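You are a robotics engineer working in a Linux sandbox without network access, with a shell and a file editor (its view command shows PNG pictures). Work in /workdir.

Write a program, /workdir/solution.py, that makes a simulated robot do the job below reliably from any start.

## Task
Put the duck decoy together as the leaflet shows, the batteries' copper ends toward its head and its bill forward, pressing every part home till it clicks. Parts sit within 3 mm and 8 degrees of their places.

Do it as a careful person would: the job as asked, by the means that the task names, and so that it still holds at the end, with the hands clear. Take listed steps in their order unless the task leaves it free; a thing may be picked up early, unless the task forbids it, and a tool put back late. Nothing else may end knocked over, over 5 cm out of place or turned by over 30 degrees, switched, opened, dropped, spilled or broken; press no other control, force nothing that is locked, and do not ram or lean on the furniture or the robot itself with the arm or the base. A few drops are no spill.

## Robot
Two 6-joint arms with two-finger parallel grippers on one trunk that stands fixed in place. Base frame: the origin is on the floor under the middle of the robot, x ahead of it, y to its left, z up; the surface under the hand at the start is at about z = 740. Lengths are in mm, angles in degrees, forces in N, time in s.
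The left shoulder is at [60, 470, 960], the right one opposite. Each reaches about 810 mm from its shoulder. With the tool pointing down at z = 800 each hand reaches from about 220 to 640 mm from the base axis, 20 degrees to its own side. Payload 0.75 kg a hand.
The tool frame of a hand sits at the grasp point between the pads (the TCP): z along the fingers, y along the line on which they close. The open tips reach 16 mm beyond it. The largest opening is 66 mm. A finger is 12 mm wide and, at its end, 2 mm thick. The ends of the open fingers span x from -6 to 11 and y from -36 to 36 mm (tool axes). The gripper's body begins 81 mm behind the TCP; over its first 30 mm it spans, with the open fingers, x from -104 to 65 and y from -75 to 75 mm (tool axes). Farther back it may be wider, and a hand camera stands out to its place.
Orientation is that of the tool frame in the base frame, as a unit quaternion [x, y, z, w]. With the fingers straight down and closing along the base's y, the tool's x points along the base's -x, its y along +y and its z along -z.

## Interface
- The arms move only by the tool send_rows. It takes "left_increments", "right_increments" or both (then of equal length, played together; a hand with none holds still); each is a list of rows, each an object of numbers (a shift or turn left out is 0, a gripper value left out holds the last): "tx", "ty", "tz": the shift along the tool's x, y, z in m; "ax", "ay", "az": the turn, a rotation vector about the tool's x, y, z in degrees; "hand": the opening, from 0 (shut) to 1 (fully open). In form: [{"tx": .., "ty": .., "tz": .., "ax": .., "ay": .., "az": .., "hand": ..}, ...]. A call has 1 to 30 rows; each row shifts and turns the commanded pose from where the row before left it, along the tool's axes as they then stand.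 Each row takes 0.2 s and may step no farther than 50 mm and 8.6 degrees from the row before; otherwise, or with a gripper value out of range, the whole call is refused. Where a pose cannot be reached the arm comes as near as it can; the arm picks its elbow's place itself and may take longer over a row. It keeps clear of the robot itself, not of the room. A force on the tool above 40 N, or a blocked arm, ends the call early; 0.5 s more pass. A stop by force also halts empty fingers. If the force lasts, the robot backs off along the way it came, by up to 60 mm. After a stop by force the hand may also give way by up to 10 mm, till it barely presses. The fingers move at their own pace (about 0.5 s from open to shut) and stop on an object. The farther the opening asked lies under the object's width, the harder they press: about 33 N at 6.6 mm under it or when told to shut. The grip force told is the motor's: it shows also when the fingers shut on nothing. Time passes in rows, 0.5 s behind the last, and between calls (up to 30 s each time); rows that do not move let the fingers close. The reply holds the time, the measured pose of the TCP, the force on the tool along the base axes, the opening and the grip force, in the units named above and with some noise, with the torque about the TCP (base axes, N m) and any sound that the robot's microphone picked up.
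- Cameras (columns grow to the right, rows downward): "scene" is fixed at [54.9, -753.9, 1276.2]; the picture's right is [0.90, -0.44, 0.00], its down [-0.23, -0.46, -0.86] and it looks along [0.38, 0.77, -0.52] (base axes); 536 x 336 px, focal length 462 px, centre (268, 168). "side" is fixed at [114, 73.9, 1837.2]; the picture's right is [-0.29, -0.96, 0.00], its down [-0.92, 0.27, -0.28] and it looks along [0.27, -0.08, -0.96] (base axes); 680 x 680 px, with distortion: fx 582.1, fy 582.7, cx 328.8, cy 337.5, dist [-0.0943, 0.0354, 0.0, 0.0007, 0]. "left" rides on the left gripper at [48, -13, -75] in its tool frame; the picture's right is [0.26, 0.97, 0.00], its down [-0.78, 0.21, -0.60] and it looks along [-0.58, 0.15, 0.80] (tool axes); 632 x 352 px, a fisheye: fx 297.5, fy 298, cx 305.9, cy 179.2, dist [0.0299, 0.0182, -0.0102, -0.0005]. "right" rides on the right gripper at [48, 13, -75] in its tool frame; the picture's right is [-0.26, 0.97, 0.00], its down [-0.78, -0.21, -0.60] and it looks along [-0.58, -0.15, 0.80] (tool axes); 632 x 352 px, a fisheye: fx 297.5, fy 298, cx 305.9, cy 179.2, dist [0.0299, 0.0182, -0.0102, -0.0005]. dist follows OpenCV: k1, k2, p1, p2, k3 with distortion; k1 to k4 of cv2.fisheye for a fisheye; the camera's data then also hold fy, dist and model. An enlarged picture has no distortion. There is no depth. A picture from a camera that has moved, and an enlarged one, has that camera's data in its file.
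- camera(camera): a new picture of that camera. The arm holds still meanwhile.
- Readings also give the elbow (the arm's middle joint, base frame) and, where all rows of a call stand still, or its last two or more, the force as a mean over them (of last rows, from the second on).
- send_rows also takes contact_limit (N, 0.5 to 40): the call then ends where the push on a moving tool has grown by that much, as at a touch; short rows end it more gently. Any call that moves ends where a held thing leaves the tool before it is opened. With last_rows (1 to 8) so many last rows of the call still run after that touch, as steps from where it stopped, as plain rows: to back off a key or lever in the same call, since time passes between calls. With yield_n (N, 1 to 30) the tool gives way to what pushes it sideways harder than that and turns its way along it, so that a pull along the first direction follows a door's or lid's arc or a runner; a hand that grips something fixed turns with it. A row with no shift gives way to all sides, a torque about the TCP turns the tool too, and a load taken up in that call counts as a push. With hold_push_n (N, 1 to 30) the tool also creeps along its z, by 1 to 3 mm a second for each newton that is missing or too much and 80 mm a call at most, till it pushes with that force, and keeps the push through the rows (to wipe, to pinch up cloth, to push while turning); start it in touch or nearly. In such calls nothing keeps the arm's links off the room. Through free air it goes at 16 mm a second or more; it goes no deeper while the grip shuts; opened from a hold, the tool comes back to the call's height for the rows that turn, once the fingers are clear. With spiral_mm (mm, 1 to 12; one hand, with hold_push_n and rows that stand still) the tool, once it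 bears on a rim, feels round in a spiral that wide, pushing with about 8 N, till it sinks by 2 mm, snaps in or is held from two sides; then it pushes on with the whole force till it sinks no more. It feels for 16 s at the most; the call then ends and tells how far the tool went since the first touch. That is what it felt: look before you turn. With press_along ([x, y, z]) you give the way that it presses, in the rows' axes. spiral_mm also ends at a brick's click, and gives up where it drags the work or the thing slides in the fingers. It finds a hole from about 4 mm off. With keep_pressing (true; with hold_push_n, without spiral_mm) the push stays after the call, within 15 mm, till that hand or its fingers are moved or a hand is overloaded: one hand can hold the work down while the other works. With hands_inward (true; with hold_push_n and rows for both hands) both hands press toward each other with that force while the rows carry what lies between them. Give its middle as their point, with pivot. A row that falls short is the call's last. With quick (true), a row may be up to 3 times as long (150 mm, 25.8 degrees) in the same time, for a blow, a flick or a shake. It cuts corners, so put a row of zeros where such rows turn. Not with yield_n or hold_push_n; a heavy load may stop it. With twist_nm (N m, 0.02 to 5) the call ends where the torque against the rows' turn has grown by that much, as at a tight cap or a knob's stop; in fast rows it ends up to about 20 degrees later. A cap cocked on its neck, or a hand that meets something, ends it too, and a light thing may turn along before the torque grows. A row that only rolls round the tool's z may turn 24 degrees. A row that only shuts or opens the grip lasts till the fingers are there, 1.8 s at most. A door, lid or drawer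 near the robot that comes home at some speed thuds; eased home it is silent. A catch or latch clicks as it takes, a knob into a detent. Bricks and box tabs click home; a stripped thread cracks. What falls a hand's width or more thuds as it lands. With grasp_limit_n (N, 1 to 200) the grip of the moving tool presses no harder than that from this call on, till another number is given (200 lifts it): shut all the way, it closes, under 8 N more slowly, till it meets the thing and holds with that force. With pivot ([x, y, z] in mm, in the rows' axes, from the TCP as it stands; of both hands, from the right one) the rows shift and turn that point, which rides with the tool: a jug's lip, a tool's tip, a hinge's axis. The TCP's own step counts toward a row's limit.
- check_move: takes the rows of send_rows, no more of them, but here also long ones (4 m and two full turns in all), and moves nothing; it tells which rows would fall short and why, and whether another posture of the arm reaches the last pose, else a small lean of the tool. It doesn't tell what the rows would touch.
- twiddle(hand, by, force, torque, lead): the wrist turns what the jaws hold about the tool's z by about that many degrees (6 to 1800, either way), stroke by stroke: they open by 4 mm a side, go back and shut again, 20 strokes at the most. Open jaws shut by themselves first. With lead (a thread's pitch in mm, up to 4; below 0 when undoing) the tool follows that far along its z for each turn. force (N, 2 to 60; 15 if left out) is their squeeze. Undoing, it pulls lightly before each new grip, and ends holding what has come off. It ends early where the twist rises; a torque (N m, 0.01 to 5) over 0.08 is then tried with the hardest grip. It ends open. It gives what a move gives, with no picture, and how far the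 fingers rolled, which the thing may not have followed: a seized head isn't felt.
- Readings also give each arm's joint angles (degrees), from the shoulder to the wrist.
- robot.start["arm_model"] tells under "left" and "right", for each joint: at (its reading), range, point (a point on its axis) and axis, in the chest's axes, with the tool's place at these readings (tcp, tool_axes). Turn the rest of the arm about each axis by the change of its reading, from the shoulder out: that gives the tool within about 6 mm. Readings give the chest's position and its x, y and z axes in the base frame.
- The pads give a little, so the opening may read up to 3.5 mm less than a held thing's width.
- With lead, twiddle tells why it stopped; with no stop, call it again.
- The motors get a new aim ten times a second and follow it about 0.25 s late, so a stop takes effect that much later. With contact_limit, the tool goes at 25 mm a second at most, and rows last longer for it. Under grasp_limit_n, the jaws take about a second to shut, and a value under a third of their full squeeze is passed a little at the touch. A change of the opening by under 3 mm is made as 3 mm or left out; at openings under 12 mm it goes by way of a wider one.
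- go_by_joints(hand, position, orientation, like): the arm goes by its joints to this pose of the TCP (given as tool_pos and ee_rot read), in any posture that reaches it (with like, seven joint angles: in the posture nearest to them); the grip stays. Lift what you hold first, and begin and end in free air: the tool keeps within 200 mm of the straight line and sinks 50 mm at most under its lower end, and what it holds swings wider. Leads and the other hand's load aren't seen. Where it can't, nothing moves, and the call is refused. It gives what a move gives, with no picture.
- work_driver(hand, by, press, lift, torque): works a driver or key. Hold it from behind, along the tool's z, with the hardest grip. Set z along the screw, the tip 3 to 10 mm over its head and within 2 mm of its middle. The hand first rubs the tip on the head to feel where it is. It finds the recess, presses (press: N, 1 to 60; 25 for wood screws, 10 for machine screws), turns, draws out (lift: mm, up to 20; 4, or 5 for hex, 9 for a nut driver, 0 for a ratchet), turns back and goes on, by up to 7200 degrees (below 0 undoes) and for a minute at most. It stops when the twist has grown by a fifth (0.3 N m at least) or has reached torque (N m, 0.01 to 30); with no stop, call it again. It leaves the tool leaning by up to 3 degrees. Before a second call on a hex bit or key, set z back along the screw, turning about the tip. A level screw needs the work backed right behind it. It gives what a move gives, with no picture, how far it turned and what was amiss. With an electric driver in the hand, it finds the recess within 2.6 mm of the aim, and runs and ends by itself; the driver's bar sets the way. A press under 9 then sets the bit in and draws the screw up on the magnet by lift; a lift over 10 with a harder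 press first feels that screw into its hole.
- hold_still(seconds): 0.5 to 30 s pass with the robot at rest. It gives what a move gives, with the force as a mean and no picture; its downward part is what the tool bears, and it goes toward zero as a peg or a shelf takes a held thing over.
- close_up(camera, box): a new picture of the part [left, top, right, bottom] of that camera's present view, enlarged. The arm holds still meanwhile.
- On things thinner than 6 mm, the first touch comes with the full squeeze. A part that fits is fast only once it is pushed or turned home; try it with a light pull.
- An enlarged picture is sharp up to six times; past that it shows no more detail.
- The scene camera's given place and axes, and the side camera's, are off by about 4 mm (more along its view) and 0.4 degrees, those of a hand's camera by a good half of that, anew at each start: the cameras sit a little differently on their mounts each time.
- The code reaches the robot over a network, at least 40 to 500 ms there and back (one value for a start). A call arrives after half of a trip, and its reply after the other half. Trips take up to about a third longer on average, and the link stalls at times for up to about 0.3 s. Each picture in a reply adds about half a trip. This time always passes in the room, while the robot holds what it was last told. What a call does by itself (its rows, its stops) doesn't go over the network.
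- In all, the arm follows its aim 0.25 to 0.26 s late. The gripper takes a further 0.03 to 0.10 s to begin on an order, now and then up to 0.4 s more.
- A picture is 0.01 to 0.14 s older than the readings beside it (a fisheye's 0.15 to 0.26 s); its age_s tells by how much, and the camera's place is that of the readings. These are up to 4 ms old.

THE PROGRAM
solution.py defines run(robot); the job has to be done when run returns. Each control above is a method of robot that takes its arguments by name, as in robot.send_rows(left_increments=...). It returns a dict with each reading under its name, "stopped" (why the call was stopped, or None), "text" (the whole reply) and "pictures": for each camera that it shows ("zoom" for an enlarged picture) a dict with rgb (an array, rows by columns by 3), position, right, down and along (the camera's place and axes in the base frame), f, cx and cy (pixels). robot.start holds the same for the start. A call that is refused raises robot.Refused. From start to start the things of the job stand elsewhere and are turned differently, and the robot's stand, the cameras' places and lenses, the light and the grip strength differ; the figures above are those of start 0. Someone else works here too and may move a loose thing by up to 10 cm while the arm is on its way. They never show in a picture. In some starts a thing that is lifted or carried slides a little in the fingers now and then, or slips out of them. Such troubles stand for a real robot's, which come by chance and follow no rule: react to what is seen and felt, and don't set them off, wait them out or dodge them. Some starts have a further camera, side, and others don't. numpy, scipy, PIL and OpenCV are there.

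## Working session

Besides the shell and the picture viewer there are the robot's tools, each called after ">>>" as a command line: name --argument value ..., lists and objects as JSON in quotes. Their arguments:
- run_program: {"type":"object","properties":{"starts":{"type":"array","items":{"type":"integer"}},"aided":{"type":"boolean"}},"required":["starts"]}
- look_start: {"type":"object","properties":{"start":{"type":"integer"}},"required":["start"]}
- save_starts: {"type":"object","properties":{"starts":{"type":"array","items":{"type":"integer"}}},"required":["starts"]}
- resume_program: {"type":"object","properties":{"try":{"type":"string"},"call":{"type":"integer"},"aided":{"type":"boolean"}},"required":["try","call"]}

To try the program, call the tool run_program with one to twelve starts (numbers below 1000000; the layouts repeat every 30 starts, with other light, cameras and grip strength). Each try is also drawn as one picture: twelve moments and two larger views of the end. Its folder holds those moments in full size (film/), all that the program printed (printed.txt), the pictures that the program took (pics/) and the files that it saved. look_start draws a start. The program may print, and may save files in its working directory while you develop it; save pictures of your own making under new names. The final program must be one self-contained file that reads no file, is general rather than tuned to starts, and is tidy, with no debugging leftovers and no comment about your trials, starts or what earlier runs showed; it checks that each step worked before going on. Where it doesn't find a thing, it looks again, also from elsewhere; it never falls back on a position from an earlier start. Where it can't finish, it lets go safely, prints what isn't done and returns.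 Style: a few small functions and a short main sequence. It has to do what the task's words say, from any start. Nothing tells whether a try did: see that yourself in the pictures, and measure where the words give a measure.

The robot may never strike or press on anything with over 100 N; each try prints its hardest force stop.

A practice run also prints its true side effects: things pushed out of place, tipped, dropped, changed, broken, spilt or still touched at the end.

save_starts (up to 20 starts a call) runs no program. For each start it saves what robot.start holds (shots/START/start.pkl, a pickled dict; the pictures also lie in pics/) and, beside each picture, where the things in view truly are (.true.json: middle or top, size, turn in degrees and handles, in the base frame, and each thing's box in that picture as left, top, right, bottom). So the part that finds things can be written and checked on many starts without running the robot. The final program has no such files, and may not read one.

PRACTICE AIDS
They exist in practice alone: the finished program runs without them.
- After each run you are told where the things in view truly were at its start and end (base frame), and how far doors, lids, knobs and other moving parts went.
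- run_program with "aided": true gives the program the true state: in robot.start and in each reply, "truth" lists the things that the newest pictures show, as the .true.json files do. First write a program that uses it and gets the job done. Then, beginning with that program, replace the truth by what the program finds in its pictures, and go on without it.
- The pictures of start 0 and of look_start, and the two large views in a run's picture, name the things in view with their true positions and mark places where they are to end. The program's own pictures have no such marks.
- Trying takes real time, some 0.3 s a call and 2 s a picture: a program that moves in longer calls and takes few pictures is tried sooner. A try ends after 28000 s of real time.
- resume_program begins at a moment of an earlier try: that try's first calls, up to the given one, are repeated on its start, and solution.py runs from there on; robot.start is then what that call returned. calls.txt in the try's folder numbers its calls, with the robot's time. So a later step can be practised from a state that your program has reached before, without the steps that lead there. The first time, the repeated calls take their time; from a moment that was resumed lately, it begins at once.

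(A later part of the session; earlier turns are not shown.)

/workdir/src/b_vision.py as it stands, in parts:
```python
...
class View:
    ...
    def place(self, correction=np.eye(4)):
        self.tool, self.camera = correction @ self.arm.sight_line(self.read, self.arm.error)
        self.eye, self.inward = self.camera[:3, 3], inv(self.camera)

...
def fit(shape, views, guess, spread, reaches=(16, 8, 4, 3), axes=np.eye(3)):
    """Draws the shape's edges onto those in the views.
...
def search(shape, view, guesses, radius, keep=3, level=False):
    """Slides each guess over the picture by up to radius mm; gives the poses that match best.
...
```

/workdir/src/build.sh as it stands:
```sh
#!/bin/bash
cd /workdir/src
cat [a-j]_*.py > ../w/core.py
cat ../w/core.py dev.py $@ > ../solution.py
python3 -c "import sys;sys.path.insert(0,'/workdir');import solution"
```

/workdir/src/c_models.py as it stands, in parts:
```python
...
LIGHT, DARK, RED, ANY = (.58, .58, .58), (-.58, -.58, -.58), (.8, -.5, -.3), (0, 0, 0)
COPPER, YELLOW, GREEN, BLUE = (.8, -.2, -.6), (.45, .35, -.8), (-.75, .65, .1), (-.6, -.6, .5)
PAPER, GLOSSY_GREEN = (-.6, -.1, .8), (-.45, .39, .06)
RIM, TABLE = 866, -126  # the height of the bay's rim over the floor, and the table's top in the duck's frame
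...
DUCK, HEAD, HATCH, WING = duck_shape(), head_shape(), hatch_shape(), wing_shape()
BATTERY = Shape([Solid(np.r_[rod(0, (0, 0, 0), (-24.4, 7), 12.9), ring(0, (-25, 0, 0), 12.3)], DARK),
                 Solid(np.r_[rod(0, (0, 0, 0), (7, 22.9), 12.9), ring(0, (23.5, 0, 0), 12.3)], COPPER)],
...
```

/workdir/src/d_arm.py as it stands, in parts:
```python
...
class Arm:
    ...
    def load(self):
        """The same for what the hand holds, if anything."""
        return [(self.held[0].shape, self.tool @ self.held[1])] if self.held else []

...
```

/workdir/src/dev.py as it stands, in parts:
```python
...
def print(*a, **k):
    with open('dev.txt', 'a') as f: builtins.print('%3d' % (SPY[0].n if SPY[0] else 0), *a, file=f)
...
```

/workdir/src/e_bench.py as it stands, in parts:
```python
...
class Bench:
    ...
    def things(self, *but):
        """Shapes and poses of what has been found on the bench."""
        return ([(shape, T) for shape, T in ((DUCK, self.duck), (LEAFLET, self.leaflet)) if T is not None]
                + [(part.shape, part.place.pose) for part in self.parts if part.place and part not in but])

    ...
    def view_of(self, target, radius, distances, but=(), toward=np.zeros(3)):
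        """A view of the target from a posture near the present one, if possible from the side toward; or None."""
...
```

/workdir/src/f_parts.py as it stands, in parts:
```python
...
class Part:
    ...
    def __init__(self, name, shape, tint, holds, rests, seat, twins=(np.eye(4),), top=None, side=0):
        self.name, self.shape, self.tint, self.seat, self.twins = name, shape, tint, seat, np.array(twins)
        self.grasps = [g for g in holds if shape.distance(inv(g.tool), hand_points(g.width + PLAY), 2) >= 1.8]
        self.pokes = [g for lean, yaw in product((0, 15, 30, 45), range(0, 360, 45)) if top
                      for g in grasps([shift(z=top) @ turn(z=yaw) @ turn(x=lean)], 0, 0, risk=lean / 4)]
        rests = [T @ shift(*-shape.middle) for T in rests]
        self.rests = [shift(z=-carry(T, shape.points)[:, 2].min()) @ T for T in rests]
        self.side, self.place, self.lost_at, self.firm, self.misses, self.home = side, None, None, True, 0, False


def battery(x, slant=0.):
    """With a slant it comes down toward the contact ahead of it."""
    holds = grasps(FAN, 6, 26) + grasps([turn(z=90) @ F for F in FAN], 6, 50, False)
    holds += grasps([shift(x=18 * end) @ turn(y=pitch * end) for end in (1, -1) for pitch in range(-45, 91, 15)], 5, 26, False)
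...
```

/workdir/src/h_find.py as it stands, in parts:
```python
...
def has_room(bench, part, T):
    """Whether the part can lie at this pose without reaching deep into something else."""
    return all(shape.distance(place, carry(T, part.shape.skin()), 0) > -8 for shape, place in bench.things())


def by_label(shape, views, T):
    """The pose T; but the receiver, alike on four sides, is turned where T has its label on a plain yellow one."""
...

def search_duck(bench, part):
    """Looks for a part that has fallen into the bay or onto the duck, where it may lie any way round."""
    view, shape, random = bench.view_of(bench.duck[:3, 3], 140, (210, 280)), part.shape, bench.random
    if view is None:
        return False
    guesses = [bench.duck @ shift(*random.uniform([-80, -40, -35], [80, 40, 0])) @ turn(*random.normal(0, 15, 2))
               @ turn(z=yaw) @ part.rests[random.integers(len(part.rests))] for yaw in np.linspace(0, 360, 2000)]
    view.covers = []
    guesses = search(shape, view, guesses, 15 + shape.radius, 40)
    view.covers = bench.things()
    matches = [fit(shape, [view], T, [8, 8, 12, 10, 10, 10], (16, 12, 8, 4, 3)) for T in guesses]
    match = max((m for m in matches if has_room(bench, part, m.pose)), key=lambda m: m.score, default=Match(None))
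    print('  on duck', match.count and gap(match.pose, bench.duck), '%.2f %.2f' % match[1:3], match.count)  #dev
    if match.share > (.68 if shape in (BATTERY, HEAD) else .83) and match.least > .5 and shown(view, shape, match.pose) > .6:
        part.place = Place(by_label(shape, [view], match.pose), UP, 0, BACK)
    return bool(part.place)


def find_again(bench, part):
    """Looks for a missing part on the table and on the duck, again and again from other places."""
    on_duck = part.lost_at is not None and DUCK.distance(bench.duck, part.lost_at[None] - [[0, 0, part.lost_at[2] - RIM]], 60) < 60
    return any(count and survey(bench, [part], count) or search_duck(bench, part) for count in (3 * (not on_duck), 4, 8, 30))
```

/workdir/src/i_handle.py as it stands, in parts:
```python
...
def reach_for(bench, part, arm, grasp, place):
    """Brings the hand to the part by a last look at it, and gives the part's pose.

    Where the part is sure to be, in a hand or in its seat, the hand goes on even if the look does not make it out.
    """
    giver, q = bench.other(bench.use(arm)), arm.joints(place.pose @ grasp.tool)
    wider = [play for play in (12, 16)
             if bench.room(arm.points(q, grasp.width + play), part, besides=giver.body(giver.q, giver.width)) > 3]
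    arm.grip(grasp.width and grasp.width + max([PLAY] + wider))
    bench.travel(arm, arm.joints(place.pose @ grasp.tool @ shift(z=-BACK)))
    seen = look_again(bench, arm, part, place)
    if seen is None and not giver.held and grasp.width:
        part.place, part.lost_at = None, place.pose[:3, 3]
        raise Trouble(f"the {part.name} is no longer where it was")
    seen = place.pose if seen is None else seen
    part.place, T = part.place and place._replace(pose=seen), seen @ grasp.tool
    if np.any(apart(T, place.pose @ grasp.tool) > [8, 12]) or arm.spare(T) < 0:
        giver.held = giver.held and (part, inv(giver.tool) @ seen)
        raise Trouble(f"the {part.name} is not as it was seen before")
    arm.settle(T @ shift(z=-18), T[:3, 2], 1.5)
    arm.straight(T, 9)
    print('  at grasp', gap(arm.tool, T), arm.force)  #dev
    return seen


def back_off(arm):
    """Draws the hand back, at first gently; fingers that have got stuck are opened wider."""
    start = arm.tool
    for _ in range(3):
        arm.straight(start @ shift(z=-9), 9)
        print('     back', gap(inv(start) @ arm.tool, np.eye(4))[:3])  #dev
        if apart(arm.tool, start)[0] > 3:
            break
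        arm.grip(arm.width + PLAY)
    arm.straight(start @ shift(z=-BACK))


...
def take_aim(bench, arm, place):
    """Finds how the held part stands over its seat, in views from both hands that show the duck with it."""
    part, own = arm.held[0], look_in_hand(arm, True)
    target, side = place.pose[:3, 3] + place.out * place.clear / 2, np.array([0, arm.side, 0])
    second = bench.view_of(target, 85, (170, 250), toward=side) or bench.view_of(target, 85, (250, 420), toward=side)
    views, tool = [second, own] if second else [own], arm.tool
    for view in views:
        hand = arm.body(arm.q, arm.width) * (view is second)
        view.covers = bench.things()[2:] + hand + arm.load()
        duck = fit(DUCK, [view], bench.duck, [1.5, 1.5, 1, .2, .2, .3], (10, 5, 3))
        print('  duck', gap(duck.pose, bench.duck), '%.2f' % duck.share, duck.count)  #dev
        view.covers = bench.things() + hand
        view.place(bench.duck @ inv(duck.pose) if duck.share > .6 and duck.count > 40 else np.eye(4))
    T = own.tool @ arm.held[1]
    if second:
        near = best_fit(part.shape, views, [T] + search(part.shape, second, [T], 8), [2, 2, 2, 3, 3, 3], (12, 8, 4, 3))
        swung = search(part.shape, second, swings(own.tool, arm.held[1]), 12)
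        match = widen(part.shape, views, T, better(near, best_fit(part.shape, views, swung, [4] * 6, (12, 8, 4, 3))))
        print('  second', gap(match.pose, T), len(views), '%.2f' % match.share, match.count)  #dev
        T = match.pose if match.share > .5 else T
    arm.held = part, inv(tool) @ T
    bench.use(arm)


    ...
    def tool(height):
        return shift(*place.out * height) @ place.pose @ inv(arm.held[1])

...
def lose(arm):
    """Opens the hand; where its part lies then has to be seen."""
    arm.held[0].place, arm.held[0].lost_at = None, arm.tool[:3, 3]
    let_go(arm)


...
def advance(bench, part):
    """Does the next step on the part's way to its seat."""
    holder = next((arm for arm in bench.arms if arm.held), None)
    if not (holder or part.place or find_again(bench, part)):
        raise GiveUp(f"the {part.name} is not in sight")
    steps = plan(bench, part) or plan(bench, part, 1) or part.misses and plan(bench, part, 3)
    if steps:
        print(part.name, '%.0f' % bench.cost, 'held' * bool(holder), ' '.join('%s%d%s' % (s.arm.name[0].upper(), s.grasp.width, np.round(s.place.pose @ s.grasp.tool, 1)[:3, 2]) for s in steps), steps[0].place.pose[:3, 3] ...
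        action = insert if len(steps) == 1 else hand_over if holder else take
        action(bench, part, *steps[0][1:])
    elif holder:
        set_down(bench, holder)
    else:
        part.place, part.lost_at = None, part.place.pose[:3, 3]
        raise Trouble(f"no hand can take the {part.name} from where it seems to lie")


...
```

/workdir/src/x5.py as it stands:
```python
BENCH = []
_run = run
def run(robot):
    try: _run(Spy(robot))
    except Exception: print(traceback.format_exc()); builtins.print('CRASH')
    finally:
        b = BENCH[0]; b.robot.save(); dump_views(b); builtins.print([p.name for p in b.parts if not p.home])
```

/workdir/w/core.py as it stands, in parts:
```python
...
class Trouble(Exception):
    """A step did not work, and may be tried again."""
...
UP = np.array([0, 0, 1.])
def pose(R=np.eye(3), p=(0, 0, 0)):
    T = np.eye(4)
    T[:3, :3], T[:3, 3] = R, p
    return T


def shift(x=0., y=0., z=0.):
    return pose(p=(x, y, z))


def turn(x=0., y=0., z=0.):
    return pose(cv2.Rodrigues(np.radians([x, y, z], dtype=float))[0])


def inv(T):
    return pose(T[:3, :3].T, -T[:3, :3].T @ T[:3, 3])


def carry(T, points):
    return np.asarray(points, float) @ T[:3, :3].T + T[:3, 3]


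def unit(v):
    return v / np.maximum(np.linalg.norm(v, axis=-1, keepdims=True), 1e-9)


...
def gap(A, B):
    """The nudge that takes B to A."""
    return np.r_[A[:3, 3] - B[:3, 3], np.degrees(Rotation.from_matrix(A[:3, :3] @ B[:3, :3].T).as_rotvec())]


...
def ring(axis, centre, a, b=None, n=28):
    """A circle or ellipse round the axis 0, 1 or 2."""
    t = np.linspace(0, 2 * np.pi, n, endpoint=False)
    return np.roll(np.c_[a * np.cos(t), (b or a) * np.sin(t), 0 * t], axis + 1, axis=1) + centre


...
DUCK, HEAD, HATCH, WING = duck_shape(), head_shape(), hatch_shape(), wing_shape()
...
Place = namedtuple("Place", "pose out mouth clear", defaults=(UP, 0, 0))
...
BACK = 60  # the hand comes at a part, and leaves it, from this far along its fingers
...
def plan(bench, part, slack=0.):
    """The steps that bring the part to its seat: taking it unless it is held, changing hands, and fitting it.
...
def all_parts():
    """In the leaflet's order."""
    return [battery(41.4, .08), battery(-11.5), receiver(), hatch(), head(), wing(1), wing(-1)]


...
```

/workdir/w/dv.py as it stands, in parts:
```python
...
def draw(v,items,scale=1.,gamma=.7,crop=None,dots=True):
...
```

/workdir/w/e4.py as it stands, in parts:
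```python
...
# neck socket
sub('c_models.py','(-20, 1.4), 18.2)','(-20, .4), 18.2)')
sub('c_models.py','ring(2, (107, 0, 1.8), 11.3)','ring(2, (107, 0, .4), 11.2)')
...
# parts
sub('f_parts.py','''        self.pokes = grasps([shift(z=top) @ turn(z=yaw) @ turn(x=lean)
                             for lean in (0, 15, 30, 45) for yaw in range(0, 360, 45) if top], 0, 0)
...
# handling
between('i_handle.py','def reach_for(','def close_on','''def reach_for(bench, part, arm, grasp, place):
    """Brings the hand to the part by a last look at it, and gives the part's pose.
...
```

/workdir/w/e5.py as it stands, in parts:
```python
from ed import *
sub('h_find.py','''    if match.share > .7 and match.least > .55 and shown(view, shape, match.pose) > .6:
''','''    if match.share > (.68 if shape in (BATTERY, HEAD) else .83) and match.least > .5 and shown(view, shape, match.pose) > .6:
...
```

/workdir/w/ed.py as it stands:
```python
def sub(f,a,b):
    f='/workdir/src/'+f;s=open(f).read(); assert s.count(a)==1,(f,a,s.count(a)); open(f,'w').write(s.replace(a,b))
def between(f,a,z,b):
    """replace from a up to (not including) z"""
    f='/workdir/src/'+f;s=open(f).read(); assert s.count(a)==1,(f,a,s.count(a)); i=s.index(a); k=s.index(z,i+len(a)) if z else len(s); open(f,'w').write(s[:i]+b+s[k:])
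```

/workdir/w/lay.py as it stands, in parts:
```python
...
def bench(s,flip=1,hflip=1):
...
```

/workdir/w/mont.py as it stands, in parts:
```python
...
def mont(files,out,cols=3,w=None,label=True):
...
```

```bash
cd /workdir/w; cat > e7.py <<'E'
from ed import *
between('h_find.py','def search_duck(bench, part):','def find_again','''def duck_in(bench, view, covers):
    """The match for the duck in a view, where these things and the parts may cover it."""
    view.covers = bench.things()[2:] + covers
    match = fit(DUCK, [view], bench.duck, [1.5, 1.5, 1, .2, .2, .3], (10, 5, 3))
    view.covers = bench.things()
    return match


def tie(bench, view, covers):
    """Corrects the view's place by the duck in it."""
    duck = duck_in(bench, view, covers)
    print('  duck', gap(duck.pose, bench.duck), '%.2f' % duck.share, duck.count)  #dev
    view.place(bench.duck @ inv(duck.pose) if duck.share > .6 and duck.count > 40 else np.eye(4))


def search_duck(bench, part):
    """Looks from fore and aft for a part that has fallen into the bay or onto the duck, and may lie any way round."""
    shape, random, matches = part.shape, bench.random, []
    views = [bench.view_of(bench.duck[:3, 3], 150, (220, 290), toward=np.array([x, 0, 1.2])) for x in (.6, -.6)]
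    views = [view for view in views if view]
    guesses = [bench.duck @ shift(*random.uniform([-80, -40, -35], [110, 40, 10])) @ turn(*random.normal(0, 15, 2))
               @ turn(z=yaw) @ part.rests[random.integers(len(part.rests))] for yaw in np.linspace(0, 360, 1500)]
    for view in views:
        tie(bench, view, [])
    for view in views:
        view.covers = []
        found = search(shape, view, guesses, 15 + shape.radius, 30)
        view.covers = bench.things()
        found = [fit(shape, [view], T, [8, 8, 12, 10, 10, 10], (16, 12, 8, 4, 3)) for T in found]
        for match in sorted(found, key=lambda m: -m.score)[:5]:
            ray = unit(carry(match.pose, shape.middle) - view.eye)
            matches += [fit(shape, views, shift(*ray * far) @ match.pose, [6] * 6, (12, 8, 4, 3)) for far in range(-24, 25, 8)]
    for match in sorted(matches, key=lambda m: -m.score):
        beneath = sum(duck_in(bench, view, []).score - duck_in(bench, view, [(shape, match.pose)]).score for view in views)
        print('  on duck', gap(match.pose, bench.duck), '%.2f %.2f' % match[1:3], match.count, beneath, has_room(bench, part, match.pose))  #dev
        if match.share < .62 or match.least < .45 or match.count < 50:
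            return False
        if beneath < 5 and has_room(bench, part, match.pose):
            part.place = Place(by_label(shape, views, match.pose), UP, 0, BACK)
            return True
    return False


''')
sub('i_handle.py','''        view.covers = bench.things()[2:] + hand + arm.load()
        duck = fit(DUCK, [view], bench.duck, [1.5, 1.5, 1, .2, .2, .3], (10, 5, 3))
        print('  duck', gap(duck.pose, bench.duck), '%.2f' % duck.share, duck.count)  #dev
        view.covers = bench.things() + hand
        view.place(bench.duck @ inv(duck.pose) if duck.share > .6 and duck.count > 40 else np.eye(4))
''','''        tie(bench, view, hand + arm.load())
        view.covers += hand
''')
E
python3 e7.py; cd ../src; ./build.sh x5.py; cd ../w; cat > t33.py <<'E'
from dv import *
from mont import mont
import sys,time
ims=[]
for arg in sys.argv[1:]:
    run,k,*ns=arg.split(',');k=int(k);V,duck=views(run);b=Bench(R,all_parts());b.duck=duck
    D=pickle.load(open(f'/workdir/runs/{run}/s{k}.pkl','rb'));b.leaflet=D['leaflet']
    for p,d in zip(b.parts,D['parts']): p.place=d['place'] and Place(*d['place'][:4])
    p=b.parts[k];p.place=None;vs=[min(V,key=lambda v:abs(v.n-int(n))) for n in ns];it=iter(vs);b.view_of=lambda *a,**k:next(it);t=time.time()
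    print(arg,[unit(v.eye-duck[:3,3]) for v in vs])
    ok=search_duck(b,p);print(ok,'%.0f s'%(time.time()-t))
    ims+=[draw(v,[(p.shape,p.place.pose)] if ok else [],scale=300/v.rgb.shape[1]) for v in vs]
    if ok:
        t=time.time();s=plan(b,p) or plan(b,p,1) or plan(b,p,3);print([(x.arm.name,x.grasp.width,round(x.cost)) for x in s],time.time()-t)
mont(ims,'a.png',4)
E
export OMP_NUM_THREADS=1 OPENBLAS_NUM_THREADS=1; python3 t33.py 032_start0,1,134,153 032_start0,1,195,202 032_start1,1,186,201 032_start1,1,228,341 032_start13,0,142,165 032_start13,0,200,324 032_start7,4,332,355 032_start7,4,394,525 2>&1 | grep -v "  duck" | cut -c1-150 | awk '/on duck/{c++; if(c>2) next} !/on duck/{c=0} {print}'
```

```text
032_start0,1,134,153 [array([-0.12,  0.14,  0.98]), array([ 0.04, -0.24,  0.97])]
  on duck [-55.17   6.31  17.   -23.94  23.59 -87.9 ] 0.65 0.58 110 6.500000000000028 True
  on duck [-55.23   6.28  16.49 -23.55  23.29 -87.96] 0.65 0.58 110 6.500000000000028 True
False 10 s
032_start0,1,195,202 [array([-0.12, -0.18,  0.98]), array([-0.13,  0.09,  0.99])]
  on duck [-54.75  -1.34  20.51  34.13  -8.16 -91.49] 0.57 0.49 214 13.999999999999986 True
False 8 s
032_start1,1,186,201 [array([ 0.17, -0.01,  0.98]), array([-0.12, -0.22,  0.97])]
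  on duck [-16.83  -3.02  -7.57 -10.75  23.52  45.72] 0.59 0.56 157 -15.500000000000014 True
False 8 s
032_start1,1,228,341 [array([0.03, 0.19, 0.98]), array([-0.04,  0.35,  0.93])]
  on duck [ 56.89  13.18 -19.52 -22.57 -39.17 -97.59] 0.85 0.70 34 0.5000000000000284 True
False 6 s
032_start13,0,142,165 [array([0.25, 0.29, 0.92]), array([-0.37,  0.02,  0.93])]
  on duck [ 37.03 -18.1  -19.46  25.53 -45.27  98.34] 0.47 0.38 118 -8.500000000000071 False
False 6 s
032_start13,0,200,324 [array([-0.08,  0.24,  0.97]), array([-0.07,  0.26,  0.96])]
  on duck [ 52.96 -14.45 -12.64  26.16  -1.92 139.11] 0.60 0.42 112 -15.0 True
False 7 s
032_start7,4,332,355 [array([-0.07, -0.42,  0.9 ]), array([-0.4 , -0.15,  0.91])]
  on duck [ 147.69   42.74   37.23   32.03  105.38 -137.51] 0.74 0.61 50 0.0 True
True 11 s
[('right', 41, 1), ('right', 41, 0)] 1.3582093715667725
032_start7,4,394,525 [array([-0.22, -0.34,  0.91]), array([-0.04, -0.29,  0.96])]
  on duck [  38.48  -54.61  -43.67    5.09 -101.47 -141.14] 0.71 0.67 55 7.499999999999991 False
  on duck [122.47 -37.14  28.55 -56.58  -8.81  26.45] 0.58 0.48 77 -2.4999999999999964 True
False 9 s
```

View /workdir/w/a.png

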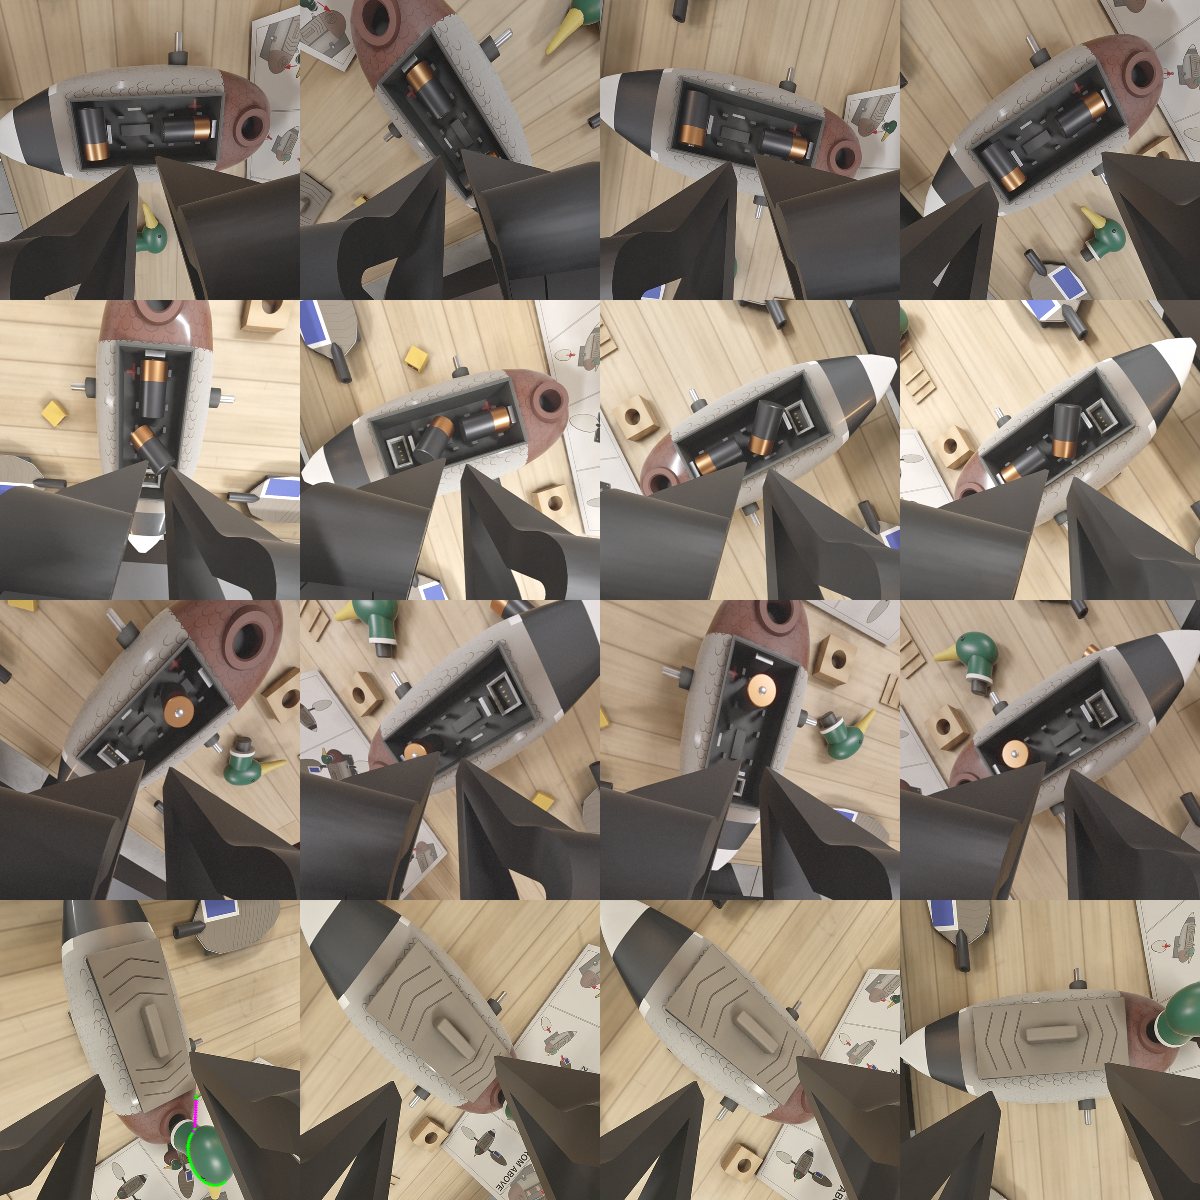

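```bash
cd /workdir/w; cat t15.py | head -30; cat > e8.py <<'E'
from ed import *
sub('c_models.py','PAPER, GLOSSY_GREEN = (-.6, -.1, .8), (-.45, .39, .06)','PAPER, GLOSSY_GREEN, MOSTLY_DARK = (-.6, -.1, .8), (-.45, .39, .06), (-.15, -.15, -.15)')
sub('c_models.py','ring(0, (-25, 0, 0), 12.3)], DARK)','ring(0, (-25, 0, 0), 12.3)], MOSTLY_DARK)')
sub('h_find.py','''bench.view_of(bench.duck[:3, 3], 150, (220, 290), toward''','''bench.view_of(carry(bench.duck, (25, 0, 0)), 140, (300, 380), toward''')
sub('h_find.py','''@ turn(*random.normal(0, 15, 2))
               @ turn(z=yaw) @ part.rests[random.integers(len(part.rests))] for yaw in np.linspace(0, 360, 1500)]''','''@ turn(z=random.uniform(0, 360))
               @ turn(*random.normal(0, tilt, 2)) @ part.rests[k % len(part.rests)] for k, tilt in product(range(800), (12, 60))]''')
E
python3 e8.py; cd ../src; ./build.sh x5.py; cd ../w; export OMP_NUM_THREADS=1 OPENBLAS_NUM_THREADS=1; python3 t33.py 032_start0,1,134,153 032_start0,1,195,202 032_start1,1,186,201 032_start1,1,228,341 032_start13,0,142,165 032_start13,0,200,324 032_start6,3,344,344 032_start7,3,258,258 2>&1 | grep -v "  duck" | cut -c1-110 | awk '/on duck/{c++; if(c>2) next} !/on duck/{c=0} {print}'
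```

```text
from dv import *
from mont import mont
import sys
run,k=sys.argv[1],int(sys.argv[2]);V,duck=views(run);b=Bench(R,[]);b.duck=duck
b.parts=[battery(40),battery(-11.8),receiver(),hatch(),head(),wing(1),wing(-1)]
D=pickle.load(open(f'/workdir/runs/{run}/s{k}.pkl','rb'));b.leaflet=D['leaflet']
for p,d in zip(b.parts,D['parts']): p.place=d['place'] and Place(*d['place'][:4])
p=b.parts[k];p.place=None;ims=[]
for n in map(int,sys.argv[3:]):
    v=min(V,key=lambda v:abs(v.n-n));v.covers=b.things();items=[]
    for pt in blobs(b,v,p):
        m=recognise(b,p,[v],pt,10+p.shape.radius/2)
        if m.count:
            print(v.n,pt-duck[:3,3],'%.2f %.2f'%(m.share,m.least),m.count,'%.2f'%shown(v,p.shape,m.pose),m.pose[:3,2],m.pose[:3,3])
            if m.share>.6: items.append((p.shape,m.pose))
    ims.append(draw(v,items,scale=660/v.rgb.shape[1]))
mont(ims,'a.png',2)
032_start0,1,134,153 [array([-0.12,  0.14,  0.98]), array([ 0.04, -0.24,  0.97])]
  on duck [-66.64 -22.33 -10.34  -1.     6.25   4.14] 0.71 0.63 70 3.0 False
  on duck [ 41.53   0.83 -22.41  17.24 -13.74   0.04] 0.87 0.67 31 0.0 False
False 7 s
032_start0,1,195,202 [array([-0.12, -0.18,  0.98]), array([-0.13,  0.09,  0.99])]
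  on duck [-54.56   0.35 -10.87  51.42 -51.62 -77.64] 0.64 0.57 177 -11.0 True
True 7 s
[('left', 26, 6), ('left', 26, 1)] 10.244479656219482
032_start1,1,186,201 [array([ 0.17, -0.01,  0.98]), array([-0.12, -0.22,  0.97])]
  on duck [-16.92  -2.87  -7.63  -8.28  24.28  44.89] 0.82 0.79 154 -15.500000000000014 True
True 8 s
[('left', 26, 1), ('left', 26, 5)] 2.806572914123535
032_start1,1,228,341 [array([0.03, 0.19, 0.98]), array([-0.04,  0.35,  0.93])]
  on duck [  56.47   13.71  -17.97  -85.11   54.06 -108.36] 0.94 0.87 33 2.0000000000000284 False
False 7 s
032_start13,0,142,165 [array([0.25, 0.29, 0.92]), array([-0.37,  0.02,  0.93])]
  on duck [ 35.94   1.49  -4.27 -95.27 -47.31 -94.77] 0.92 0.87 126 -9.000000000000028 True
True 7 s
[('right', 26, 0), ('left', 26, 1), ('left', 26, 5)] 2.123263359069824
032_start13,0,200,324 [array([-0.08,  0.24,  0.97]), array([-0.07,  0.26,  0.96])]
  on duck [ 34.21   3.44   4.68  86.36 -54.8   88.5 ] 0.91 0.89 139 -20.5 True
True 6 s
[('right', 26, 0), ('left', 26, 1), ('left', 26, 5)] 2.770911931991577
032_start6,3,344,344 [array([-0.1 ,  0.4 ,  0.91]), array([-0.1 ,  0.4 ,  0.91])]
  on duck [  -1.38    5.58    5.3    -2.35 -177.59   12.34] 0.87 0.86 700 171.00000000000006 True
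  on duck [  -1.38    5.58    5.3    -2.35 -177.59   12.34] 0.87 0.86 700 171.00000000000006 True
False 20 s
032_start7,3,258,258 [array([-0.06, -0.4 ,  0.91]), array([-0.06, -0.4 ,  0.91])]
  on duck [-44.33 -13.15   2.08   0.74 -11.36 176.01] 0.98 0.95 1198 -89.0 True
True 13 s
[('right', 47, 0), ('right', 47, 0)] 1.36873197555542
```

```bash
cd /workdir/w; cat > e9.py <<'E'
from ed import *
between('h_find.py','    for match in sorted(matches, key=lambda m: -m.score):','def find_again','''    for match in sorted(matches, key=lambda m: -m.score):
        if (match.share > .62 and match.least > .45 and match.count > 50 and has_room(bench, part, match.pose)
                and sum(duck_in(bench, v, []).score - duck_in(bench, v, [(shape, match.pose)]).score for v in views) < 5):
            print('  on duck', gap(match.pose, bench.duck), '%.2f %.2f' % match[1:3], match.count)  #dev
            part.place = Place(by_label(shape, views, match.pose), UP, 0, BACK)
            break
    return bool(part.place)


''')
sub('i_handle.py','''        back_off(arm)
        raise Trouble(f"the fingers missed the {part.name}")''','''        back_off(arm)
        if part.place and not part.place.mouth:
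            part.forget(seen)
        raise Trouble(f"the fingers missed the {part.name}")''')
sub('i_handle.py','part.place, part.lost_at = None, place.pose[:3, 3]\n        raise Trouble(f"the {part.name} is no','part.forget(place.pose)\n        raise Trouble(f"the {part.name} is no')
sub('i_handle.py','arm.held[0].place, arm.held[0].lost_at = None, arm.tool[:3, 3]','arm.held[0].forget(arm.tool)')
sub('i_handle.py','part.place, part.lost_at = None, part.place.pose[:3, 3]','part.forget(part.place.pose)')
sub('f_parts.py','''= side, None, None, True, 0, False
''','''= side, None, None, True, 0, False

    def forget(self, T):
        """Marks the part as one to be looked for, first round this pose."""
        self.place, self.lost_at = None, T[:3, 3]
''')
E
python3 e9.py; cd ../src; ./build.sh x5.py; cp -r ../src ../old/src_033; echo ok
```

```text
ok
```

>>> run_program --starts '[25,55,42,44,47,50,51,52]'

```text
start 25: the program ran to its end; ended at 1109 s after 518 calls; force stops 0; side effects: none; picture: runs/033_start25/film.png
truly, at the start (base frame, mm): decoy battery middle [578.0, -368.0, 753.0], turned 77.0 degrees; decoy battery middle [429.0, -329.0, 753.0], turned 165.0 degrees; remote receiver middle [679.0, 262.0, 747.0], turned 139.0 degrees; battery hatch middle [397.0, 160.0, 752.0], turned -106.0 degrees; duck head middle [389.0, -183.0, 759.0], turned 45.0 degrees; decoy wing middle [266.0, 240.0, 759.0], turned 0.0 degrees; decoy wing middle [266.0, -250.0, 759.0], turned 180.0 degrees; duck decoy leaflet middle [668.0, -58.0, 873.0], turned -91.0 degrees; green fuse middle [353.0, -615.0, 762.0], turned 0.0 degrees; orange fuse middle [393.0, -615.0, 762.0], turned 0.0 degrees; yellow fuse middle [313.0, -615.0, 762.0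], turned 0.0 degrees
truly, at the end (base frame, mm): decoy battery middle [413.0, -5.0, 849.0], turned 0.0 degrees; decoy battery middle [361.0, -5.0, 849.0], turned -1.0 degrees; remote receiver middle [316.0, -5.0, 844.0], turned 0.0 degrees; battery hatch middle [373.0, -5.0, 873.0], turned 180.0 degrees; duck head middle [504.0, -6.0, 892.0], turned -1.0 degrees; decoy wing middle [410.0, 177.0, 824.0], turned 0.0 degrees; decoy wing middle [410.0, -187.0, 824.0], turned 0.0 degrees; brown fuse middle [273.0, -615.0, 762.0], turned 0.0 degrees; yellow fuse middle [313.0, -615.0, 762.0], turned 0.0 degrees; green fuse middle [353.0, -615.0, 762.0], turned 0.0 degrees; orange fuse middle [393.0, -615.0, 762.0], turned 0.0 degrees; red fuse middle [433.0, -615.0, 762.0], turned 0.0 degrees; scrap tray middle [373.0, 633.0, 755.0], turned -90.0 degrees; white fuse middle [473.0, -615.0, 762.0], turned 0.0 degrees; blue fuse middle [513.0, -615.0, 762.0], turned 0.0 degrees; fuse block lid middle [500.0, -820.0, 767.0], turned -90.0 degrees
[]

start 55: the program ran to its end; ended at 1236 s after 541 calls; force stops 0; side effects: none; picture: runs/033_start55/film.png
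truly, at the start (base frame, mm): decoy battery middle [578.0, -368.0, 753.0], turned 77.0 degrees; decoy battery middle [429.0, -329.0, 753.0], turned 165.0 degrees; remote receiver middle [679.0, 262.0, 747.0], turned 139.0 degrees; battery hatch middle [397.0, 160.0, 752.0], turned -106.0 degrees; duck head middle [389.0, -183.0, 759.0], turned 45.0 degrees; decoy wing middle [266.0, 240.0, 759.0], turned 0.0 degrees; decoy wing middle [266.0, -250.0, 759.0], turned 180.0 degrees; duck decoy leaflet middle [668.0, -58.0, 873.0], turned -91.0 degrees
truly, at the end (base frame, mm): decoy battery middle [413.0, -5.0, 849.0], turned 1.0 degrees; decoy battery middle [361.0, -5.0, 849.0], turned 0.0 degrees; remote receiver middle [316.0, -5.0, 844.0], turned 180.0 degrees; battery hatch middle [373.0, -5.0, 873.0], turned -180.0 degrees; duck head middle [505.0, -6.0, 891.0], turned -1.0 degrees; decoy wing middle [410.0, 177.0, 824.0], turned 0.0 degrees; decoy wing middle [410.0, -187.0, 824.0], turned 0.0 degrees; brown fuse middle [273.0, -615.0, 762.0], turned 0.0 degrees; yellow fuse middle [313.0, -615.0, 762.0], turned 0.0 degrees; green fuse middle [353.0, -615.0, 762.0], turned 0.0 degrees; orange fuse middle [393.0, -615.0, 762.0], turned 0.0 degrees; red fuse middle [433.0, -615.0, 762.0], turned 0.0 degrees; scrap tray middle [373.0, 633.0, 755.0], turned -90.0 degrees; white fuse middle [473.0, -615.0, 762.0], turned 0.0 degrees; blue fuse middle [513.0, -615.0, 762.0], turned 0.0 degrees; fuse block lid middle [500.0, -820.0, 767.0], turned -90.0 degrees
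[]

start 42: the program ran to its end; ended at 1121 s after 509 calls; force stops 0; side effects: none; picture: runs/033_start42/film.png
truly, at the start (base frame, mm): decoy battery middle [554.0, -209.0, 753.0], turned -10.0 degrees; decoy battery middle [381.0, 23.0, 753.0], turned 99.0 degrees; remote receiver middle [392.0, 135.0, 747.0], turned -61.0 degrees; battery hatch middle [604.0, 374.0, 752.0], turned 150.0 degrees; duck head middle [656.0, -252.0, 759.0], turned 25.0 degrees; decoy wing middle [416.0, 340.0, 759.0], turned 0.0 degrees; decoy wing middle [416.0, -150.0, 759.0], turned 180.0 degrees
truly, at the end (base frame, mm): decoy battery middle [563.0, 95.0, 849.0], turned 0.0 degrees; decoy battery middle [511.0, 95.0, 849.0], turned 1.0 degrees; remote receiver middle [466.0, 95.0, 844.0], turned 179.0 degrees; battery hatch middle [523.0, 95.0, 873.0], turned -180.0 degrees; duck head middle [655.0, 95.0, 891.0], turned 0.0 degrees; decoy wing middle [560.0, 277.0, 824.0], turned 0.0 degrees; decoy wing middle [560.0, -87.0, 824.0], turned 0.0 degrees; brown fuse middle [423.0, -515.0, 762.0], turned 0.0 degrees; yellow fuse middle [463.0, -515.0, 762.0], turned 0.0 degrees; green fuse middle [503.0, -515.0, 762.0], turned 0.0 degrees; orange fuse middle [543.0, -515.0, 762.0], turned 0.0 degrees; scrap tray middle [523.0, 733.0, 755.0], turned -90.0 degrees
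[]

start 44: the program ran to its end; ended at 981 s after 465 calls; force stops 0; side effects: none; picture: runs/033_start44/film.png
truly, at the start (base frame, mm): decoy battery middle [529.0, -147.0, 756.0], turned -167.0 degrees; decoy battery middle [464.0, -83.0, 753.0], turned -101.0 degrees; remote receiver middle [567.0, 422.0, 747.0], turned 78.0 degrees; battery hatch middle [496.0, 254.0, 752.0], turned -137.0 degrees; duck head middle [451.0, -200.0, 759.0], turned -58.0 degrees; decoy wing middle [316.0, 340.0, 759.0], turned 0.0 degrees; decoy wing middle [316.0, -150.0, 759.0], turned 180.0 degrees; duck decoy leaflet middle [707.0, 153.0, 873.0], turned -88.0 degrees
truly, at the end (base frame, mm): decoy battery middle [411.0, 95.0, 849.0], turned 0.0 degrees; decoy battery middle [463.0, 95.0, 849.0], turned 0.0 degrees; remote receiver middle [366.0, 95.0, 844.0], turned 0.0 degrees; battery hatch middle [423.0, 95.0, 873.0], turned 180.0 degrees; duck head middle [554.0, 96.0, 892.0], turned -1.0 degrees; decoy wing middle [460.0, 277.0, 824.0], turned 0.0 degrees; decoy wing middle [460.0, -87.0, 824.0], turned 0.0 degrees; brown fuse middle [323.0, -515.0, 762.0], turned 0.0 degrees; yellow fuse middle [363.0, -515.0, 762.0], turned 0.0 degrees; green fuse middle [403.0, -515.0, 762.0], turned 0.0 degrees; orange fuse middle [443.0, -515.0, 762.0], turned 0.0 degrees; scrap tray middle [423.0, 733.0, 755.0], turned -90.0 degrees; red fuse middle [483.0, -515.0, 762.0], turned 0.0 degrees; white fuse middle [523.0, -515.0, 762.0], turned 0.0 degrees; fuse block lid middle [550.0, -720.0, 767.0], turned -90.0 degrees
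[]

start 47: the program ran to its end; ended at 1286 s after 587 calls; force stops 0; side effects: none; picture: runs/033_start47/film.png
truly, at the start (base frame, mm): decoy battery middle [467.0, -271.0, 753.0], turned 16.0 degrees; decoy battery middle [432.0, -332.0, 753.0], turned 177.0 degrees; remote receiver middle [649.0, 206.0, 747.0], turned -144.0 degrees; battery hatch middle [511.0, 45.0, 752.0], turned -3.0 degrees; duck head middle [577.0, -412.0, 763.0], turned 65.0 degrees; decoy wing middle [316.0, 140.0, 759.0], turned 0.0 degrees; decoy wing middle [316.0, -350.0, 759.0], turned 180.0 degrees; yellow fuse middle [363.0, -715.0, 762.0], turned 0.0 degrees; green fuse middle [403.0, -715.0, 762.0], turned 0.0 degrees; brown fuse middle [323.0, -715.0, 762.0], turned 0.0 degrees; orange fuse middle [443.0, -715.0, 762.0], turned 0.0 degrees; red fuse middle [483.0, -715.0, 762.0], turned 0.0 degrees
truly, at the end (base frame, mm): decoy battery middle [411.0, -105.0, 849.0], turned 1.0 degrees; decoy battery middle [463.0, -105.0, 849.0], turned 0.0 degrees; remote receiver middle [366.0, -105.0, 844.0], turned 179.0 degrees; battery hatch middle [423.0, -105.0, 873.0], turned 0.0 degrees; duck head middle [554.0, -105.0, 892.0], turned 1.0 degrees; decoy wing middle [460.0, 77.0, 824.0], turned 0.0 degrees; decoy wing middle [460.0, -287.0, 824.0], turned 0.0 degrees; brown fuse middle [323.0, -715.0, 762.0], turned 0.0 degrees; yellow fuse middle [363.0, -715.0, 762.0], turned 0.0 degrees; green fuse middle [403.0, -715.0, 762.0], turned 0.0 degrees; orange fuse middle [443.0, -715.0, 762.0], turned 0.0 degrees; scrap tray middle [423.0, 533.0, 755.0], turned -90.0 degrees; red fuse middle [483.0, -715.0, 762.0], turned 0.0 degrees;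 white fuse middle [523.0, -715.0, 762.0], turned 0.0 degrees
[]

start 50: the program ran to its end; ended at 1208 s after 478 calls; force stops 0; side effects: decoy wing2 is still touched; picture: runs/033_start50/film.png
truly, at the start (base frame, mm): decoy battery middle [604.0, -201.0, 755.0], turned -170.0 degrees; decoy battery middle [418.0, -139.0, 753.0], turned -29.0 degrees; remote receiver middle [536.0, 409.0, 747.0], turned -88.0 degrees; battery hatch middle [473.0, 239.0, 752.0], turned -157.0 degrees; duck head middle [554.0, -308.0, 759.0], turned -163.0 degrees; decoy wing middle [316.0, 340.0, 759.0], turned 0.0 degrees; decoy wing middle [316.0, -150.0, 759.0], turned 180.0 degrees; yellow fuse middle [363.0, -515.0, 762.0], turned 0.0 degrees; brown fuse middle [323.0, -515.0, 762.0], turned 0.0 degrees; green fuse middle [403.0, -515.0, 762.0], turned 0.0 degrees; duck decoy leaflet middle [727.0, 95.0, 873.0], turned -90.0 degrees; orange fuse middle [443.0, -515.0, 762.0], turned 0.0 degrees; red fuse middle [483.0, -515.0, 762.0], turned 0.0 degrees; white fuse middle [523.0, -515.0, 762.0], turned 0.0 degrees
truly, at the end (base frame, mm): decoy battery middle [411.0, 95.0, 849.0], turned -1.0 degrees; decoy battery middle [463.0, 95.0, 849.0], turned 0.0 degrees; remote receiver middle [366.0, 95.0, 844.0], turned 0.0 degrees; battery hatch middle [423.0, 95.0, 873.0], turned 0.0 degrees; duck head middle [553.0, 96.0, 893.0], turned 0.0 degrees; decoy wing middle [460.0, 277.0, 824.0], turned 0.0 degrees; decoy wing middle [421.0, -105.0, 930.0], turned 145.0 degrees; duck decoy leaflet middle [727.0, 95.0, 873.0], turned -90.0 degrees; red fuse middle [483.0, -515.0, 762.0], turned 0.0 degrees; orange fuse middle [443.0,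 -515.0, 762.0], turned 0.0 degrees; white fuse middle [523.0, -515.0, 762.0], turned 0.0 degrees; green fuse middle [403.0, -515.0, 762.0], turned 0.0 degrees; blue fuse middle [563.0, -515.0, 762.0], turned 0.0 degrees; yellow fuse middle [363.0, -515.0, 762.0], turned 0.0 degrees; brown fuse middle [323.0, -515.0, 762.0], turned 0.0 degrees
['wing']

start 51: the program ran to its end; ended at 1008 s after 483 calls; force stops 0; side effects: none; picture: runs/033_start51/film.png
truly, at the start (base frame, mm): decoy battery middle [517.0, 139.0, 753.0], turned 3.0 degrees; decoy battery middle [541.0, 7.0, 753.0], turned -156.0 degrees; remote receiver middle [532.0, 369.0, 747.0], turned 93.0 degrees; battery hatch middle [549.0, 631.0, 752.0], turned 110.0 degrees; duck head middle [518.0, -150.0, 759.0], turned -135.0 degrees; decoy wing middle [366.0, 490.0, 759.0], turned 0.0 degrees; decoy wing middle [366.0, 0.0, 759.0], turned 180.0 degrees; brown fuse middle [373.0, -365.0, 762.0], turned 0.0 degrees; yellow fuse middle [413.0, -365.0, 762.0], turned 0.0 degrees; green fuse middle [453.0, -365.0, 762.0], turned 0.0 degrees; orange fuse middle [493.0, -365.0, 762.0], turned 0.0 degrees; red fuse middle [533.0, -365.0, 762.0], turned 0.0 degrees
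truly, at the end (base frame, mm): decoy battery middle [594.0, 187.0, 753.0], turned 13.0 degrees; decoy battery middle [461.0, 245.0, 849.0], turned -1.0 degrees; remote receiver middle [416.0, 245.0, 844.0], turned 0.0 degrees; battery hatch middle [473.0, 245.0, 873.0], turned 0.0 degrees; duck head middle [604.0, 245.0, 891.0], turned 0.0 degrees; decoy wing middle [510.0, 427.0, 824.0], turned 0.0 degrees; decoy wing middle [510.0, 63.0, 824.0], turned 0.0 degrees; brown fuse middle [373.0, -365.0, 762.0], turned 0.0 degrees; yellow fuse middle [413.0, -365.0, 762.0], turned 0.0 degrees; green fuse middle [453.0, -365.0, 762.0], turned 0.0 degrees
[]

start 52: the program ran to its end; ended at 1195 s after 561 calls; force stops 0; side effects: none; picture: runs/033_start52/film.png
truly, at the start (base frame, mm): decoy battery middle [670.0, -449.0, 753.0], turned -77.0 degrees; decoy battery middle [455.0, -165.0, 753.0], turned 174.0 degrees; remote receiver middle [584.0, 237.0, 747.0], turned -170.0 degrees; battery hatch middle [510.0, 80.0, 752.0], turned 153.0 degrees; duck head middle [500.0, -405.0, 759.0], turned -179.0 degrees; decoy wing middle [366.0, 190.0, 759.0], turned 0.0 degrees; decoy wing middle [366.0, -300.0, 759.0], turned 180.0 degrees
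truly, at the end (base frame, mm): decoy battery middle [461.0, -55.0, 849.0], turned -1.0 degrees; decoy battery middle [513.0, -55.0, 849.0], turned 0.0 degrees; remote receiver middle [416.0, -55.0, 844.0], turned 179.0 degrees; battery hatch middle [473.0, -55.0, 873.0], turned 180.0 degrees; duck head middle [603.0, -55.0, 893.0], turned 2.0 degrees; decoy wing middle [510.0, 127.0, 824.0], turned 0.0 degrees; decoy wing middle [510.0, -237.0, 824.0], turned 0.0 degrees; brown fuse middle [373.0, -665.0, 762.0], turned 0.0 degrees; yellow fuse middle [413.0, -665.0, 762.0], turned 0.0 degrees; green fuse middle [453.0, -665.0, 762.0], turned 0.0 degrees; orange fuse middle [493.0, -665.0, 762.0], turned 0.0 degrees; scrap tray middle [473.0, 583.0, 755.0], turned -90.0 degrees; red fuse middle [533.0, -665.0, 762.0], turned 0.0 degrees
[]
```

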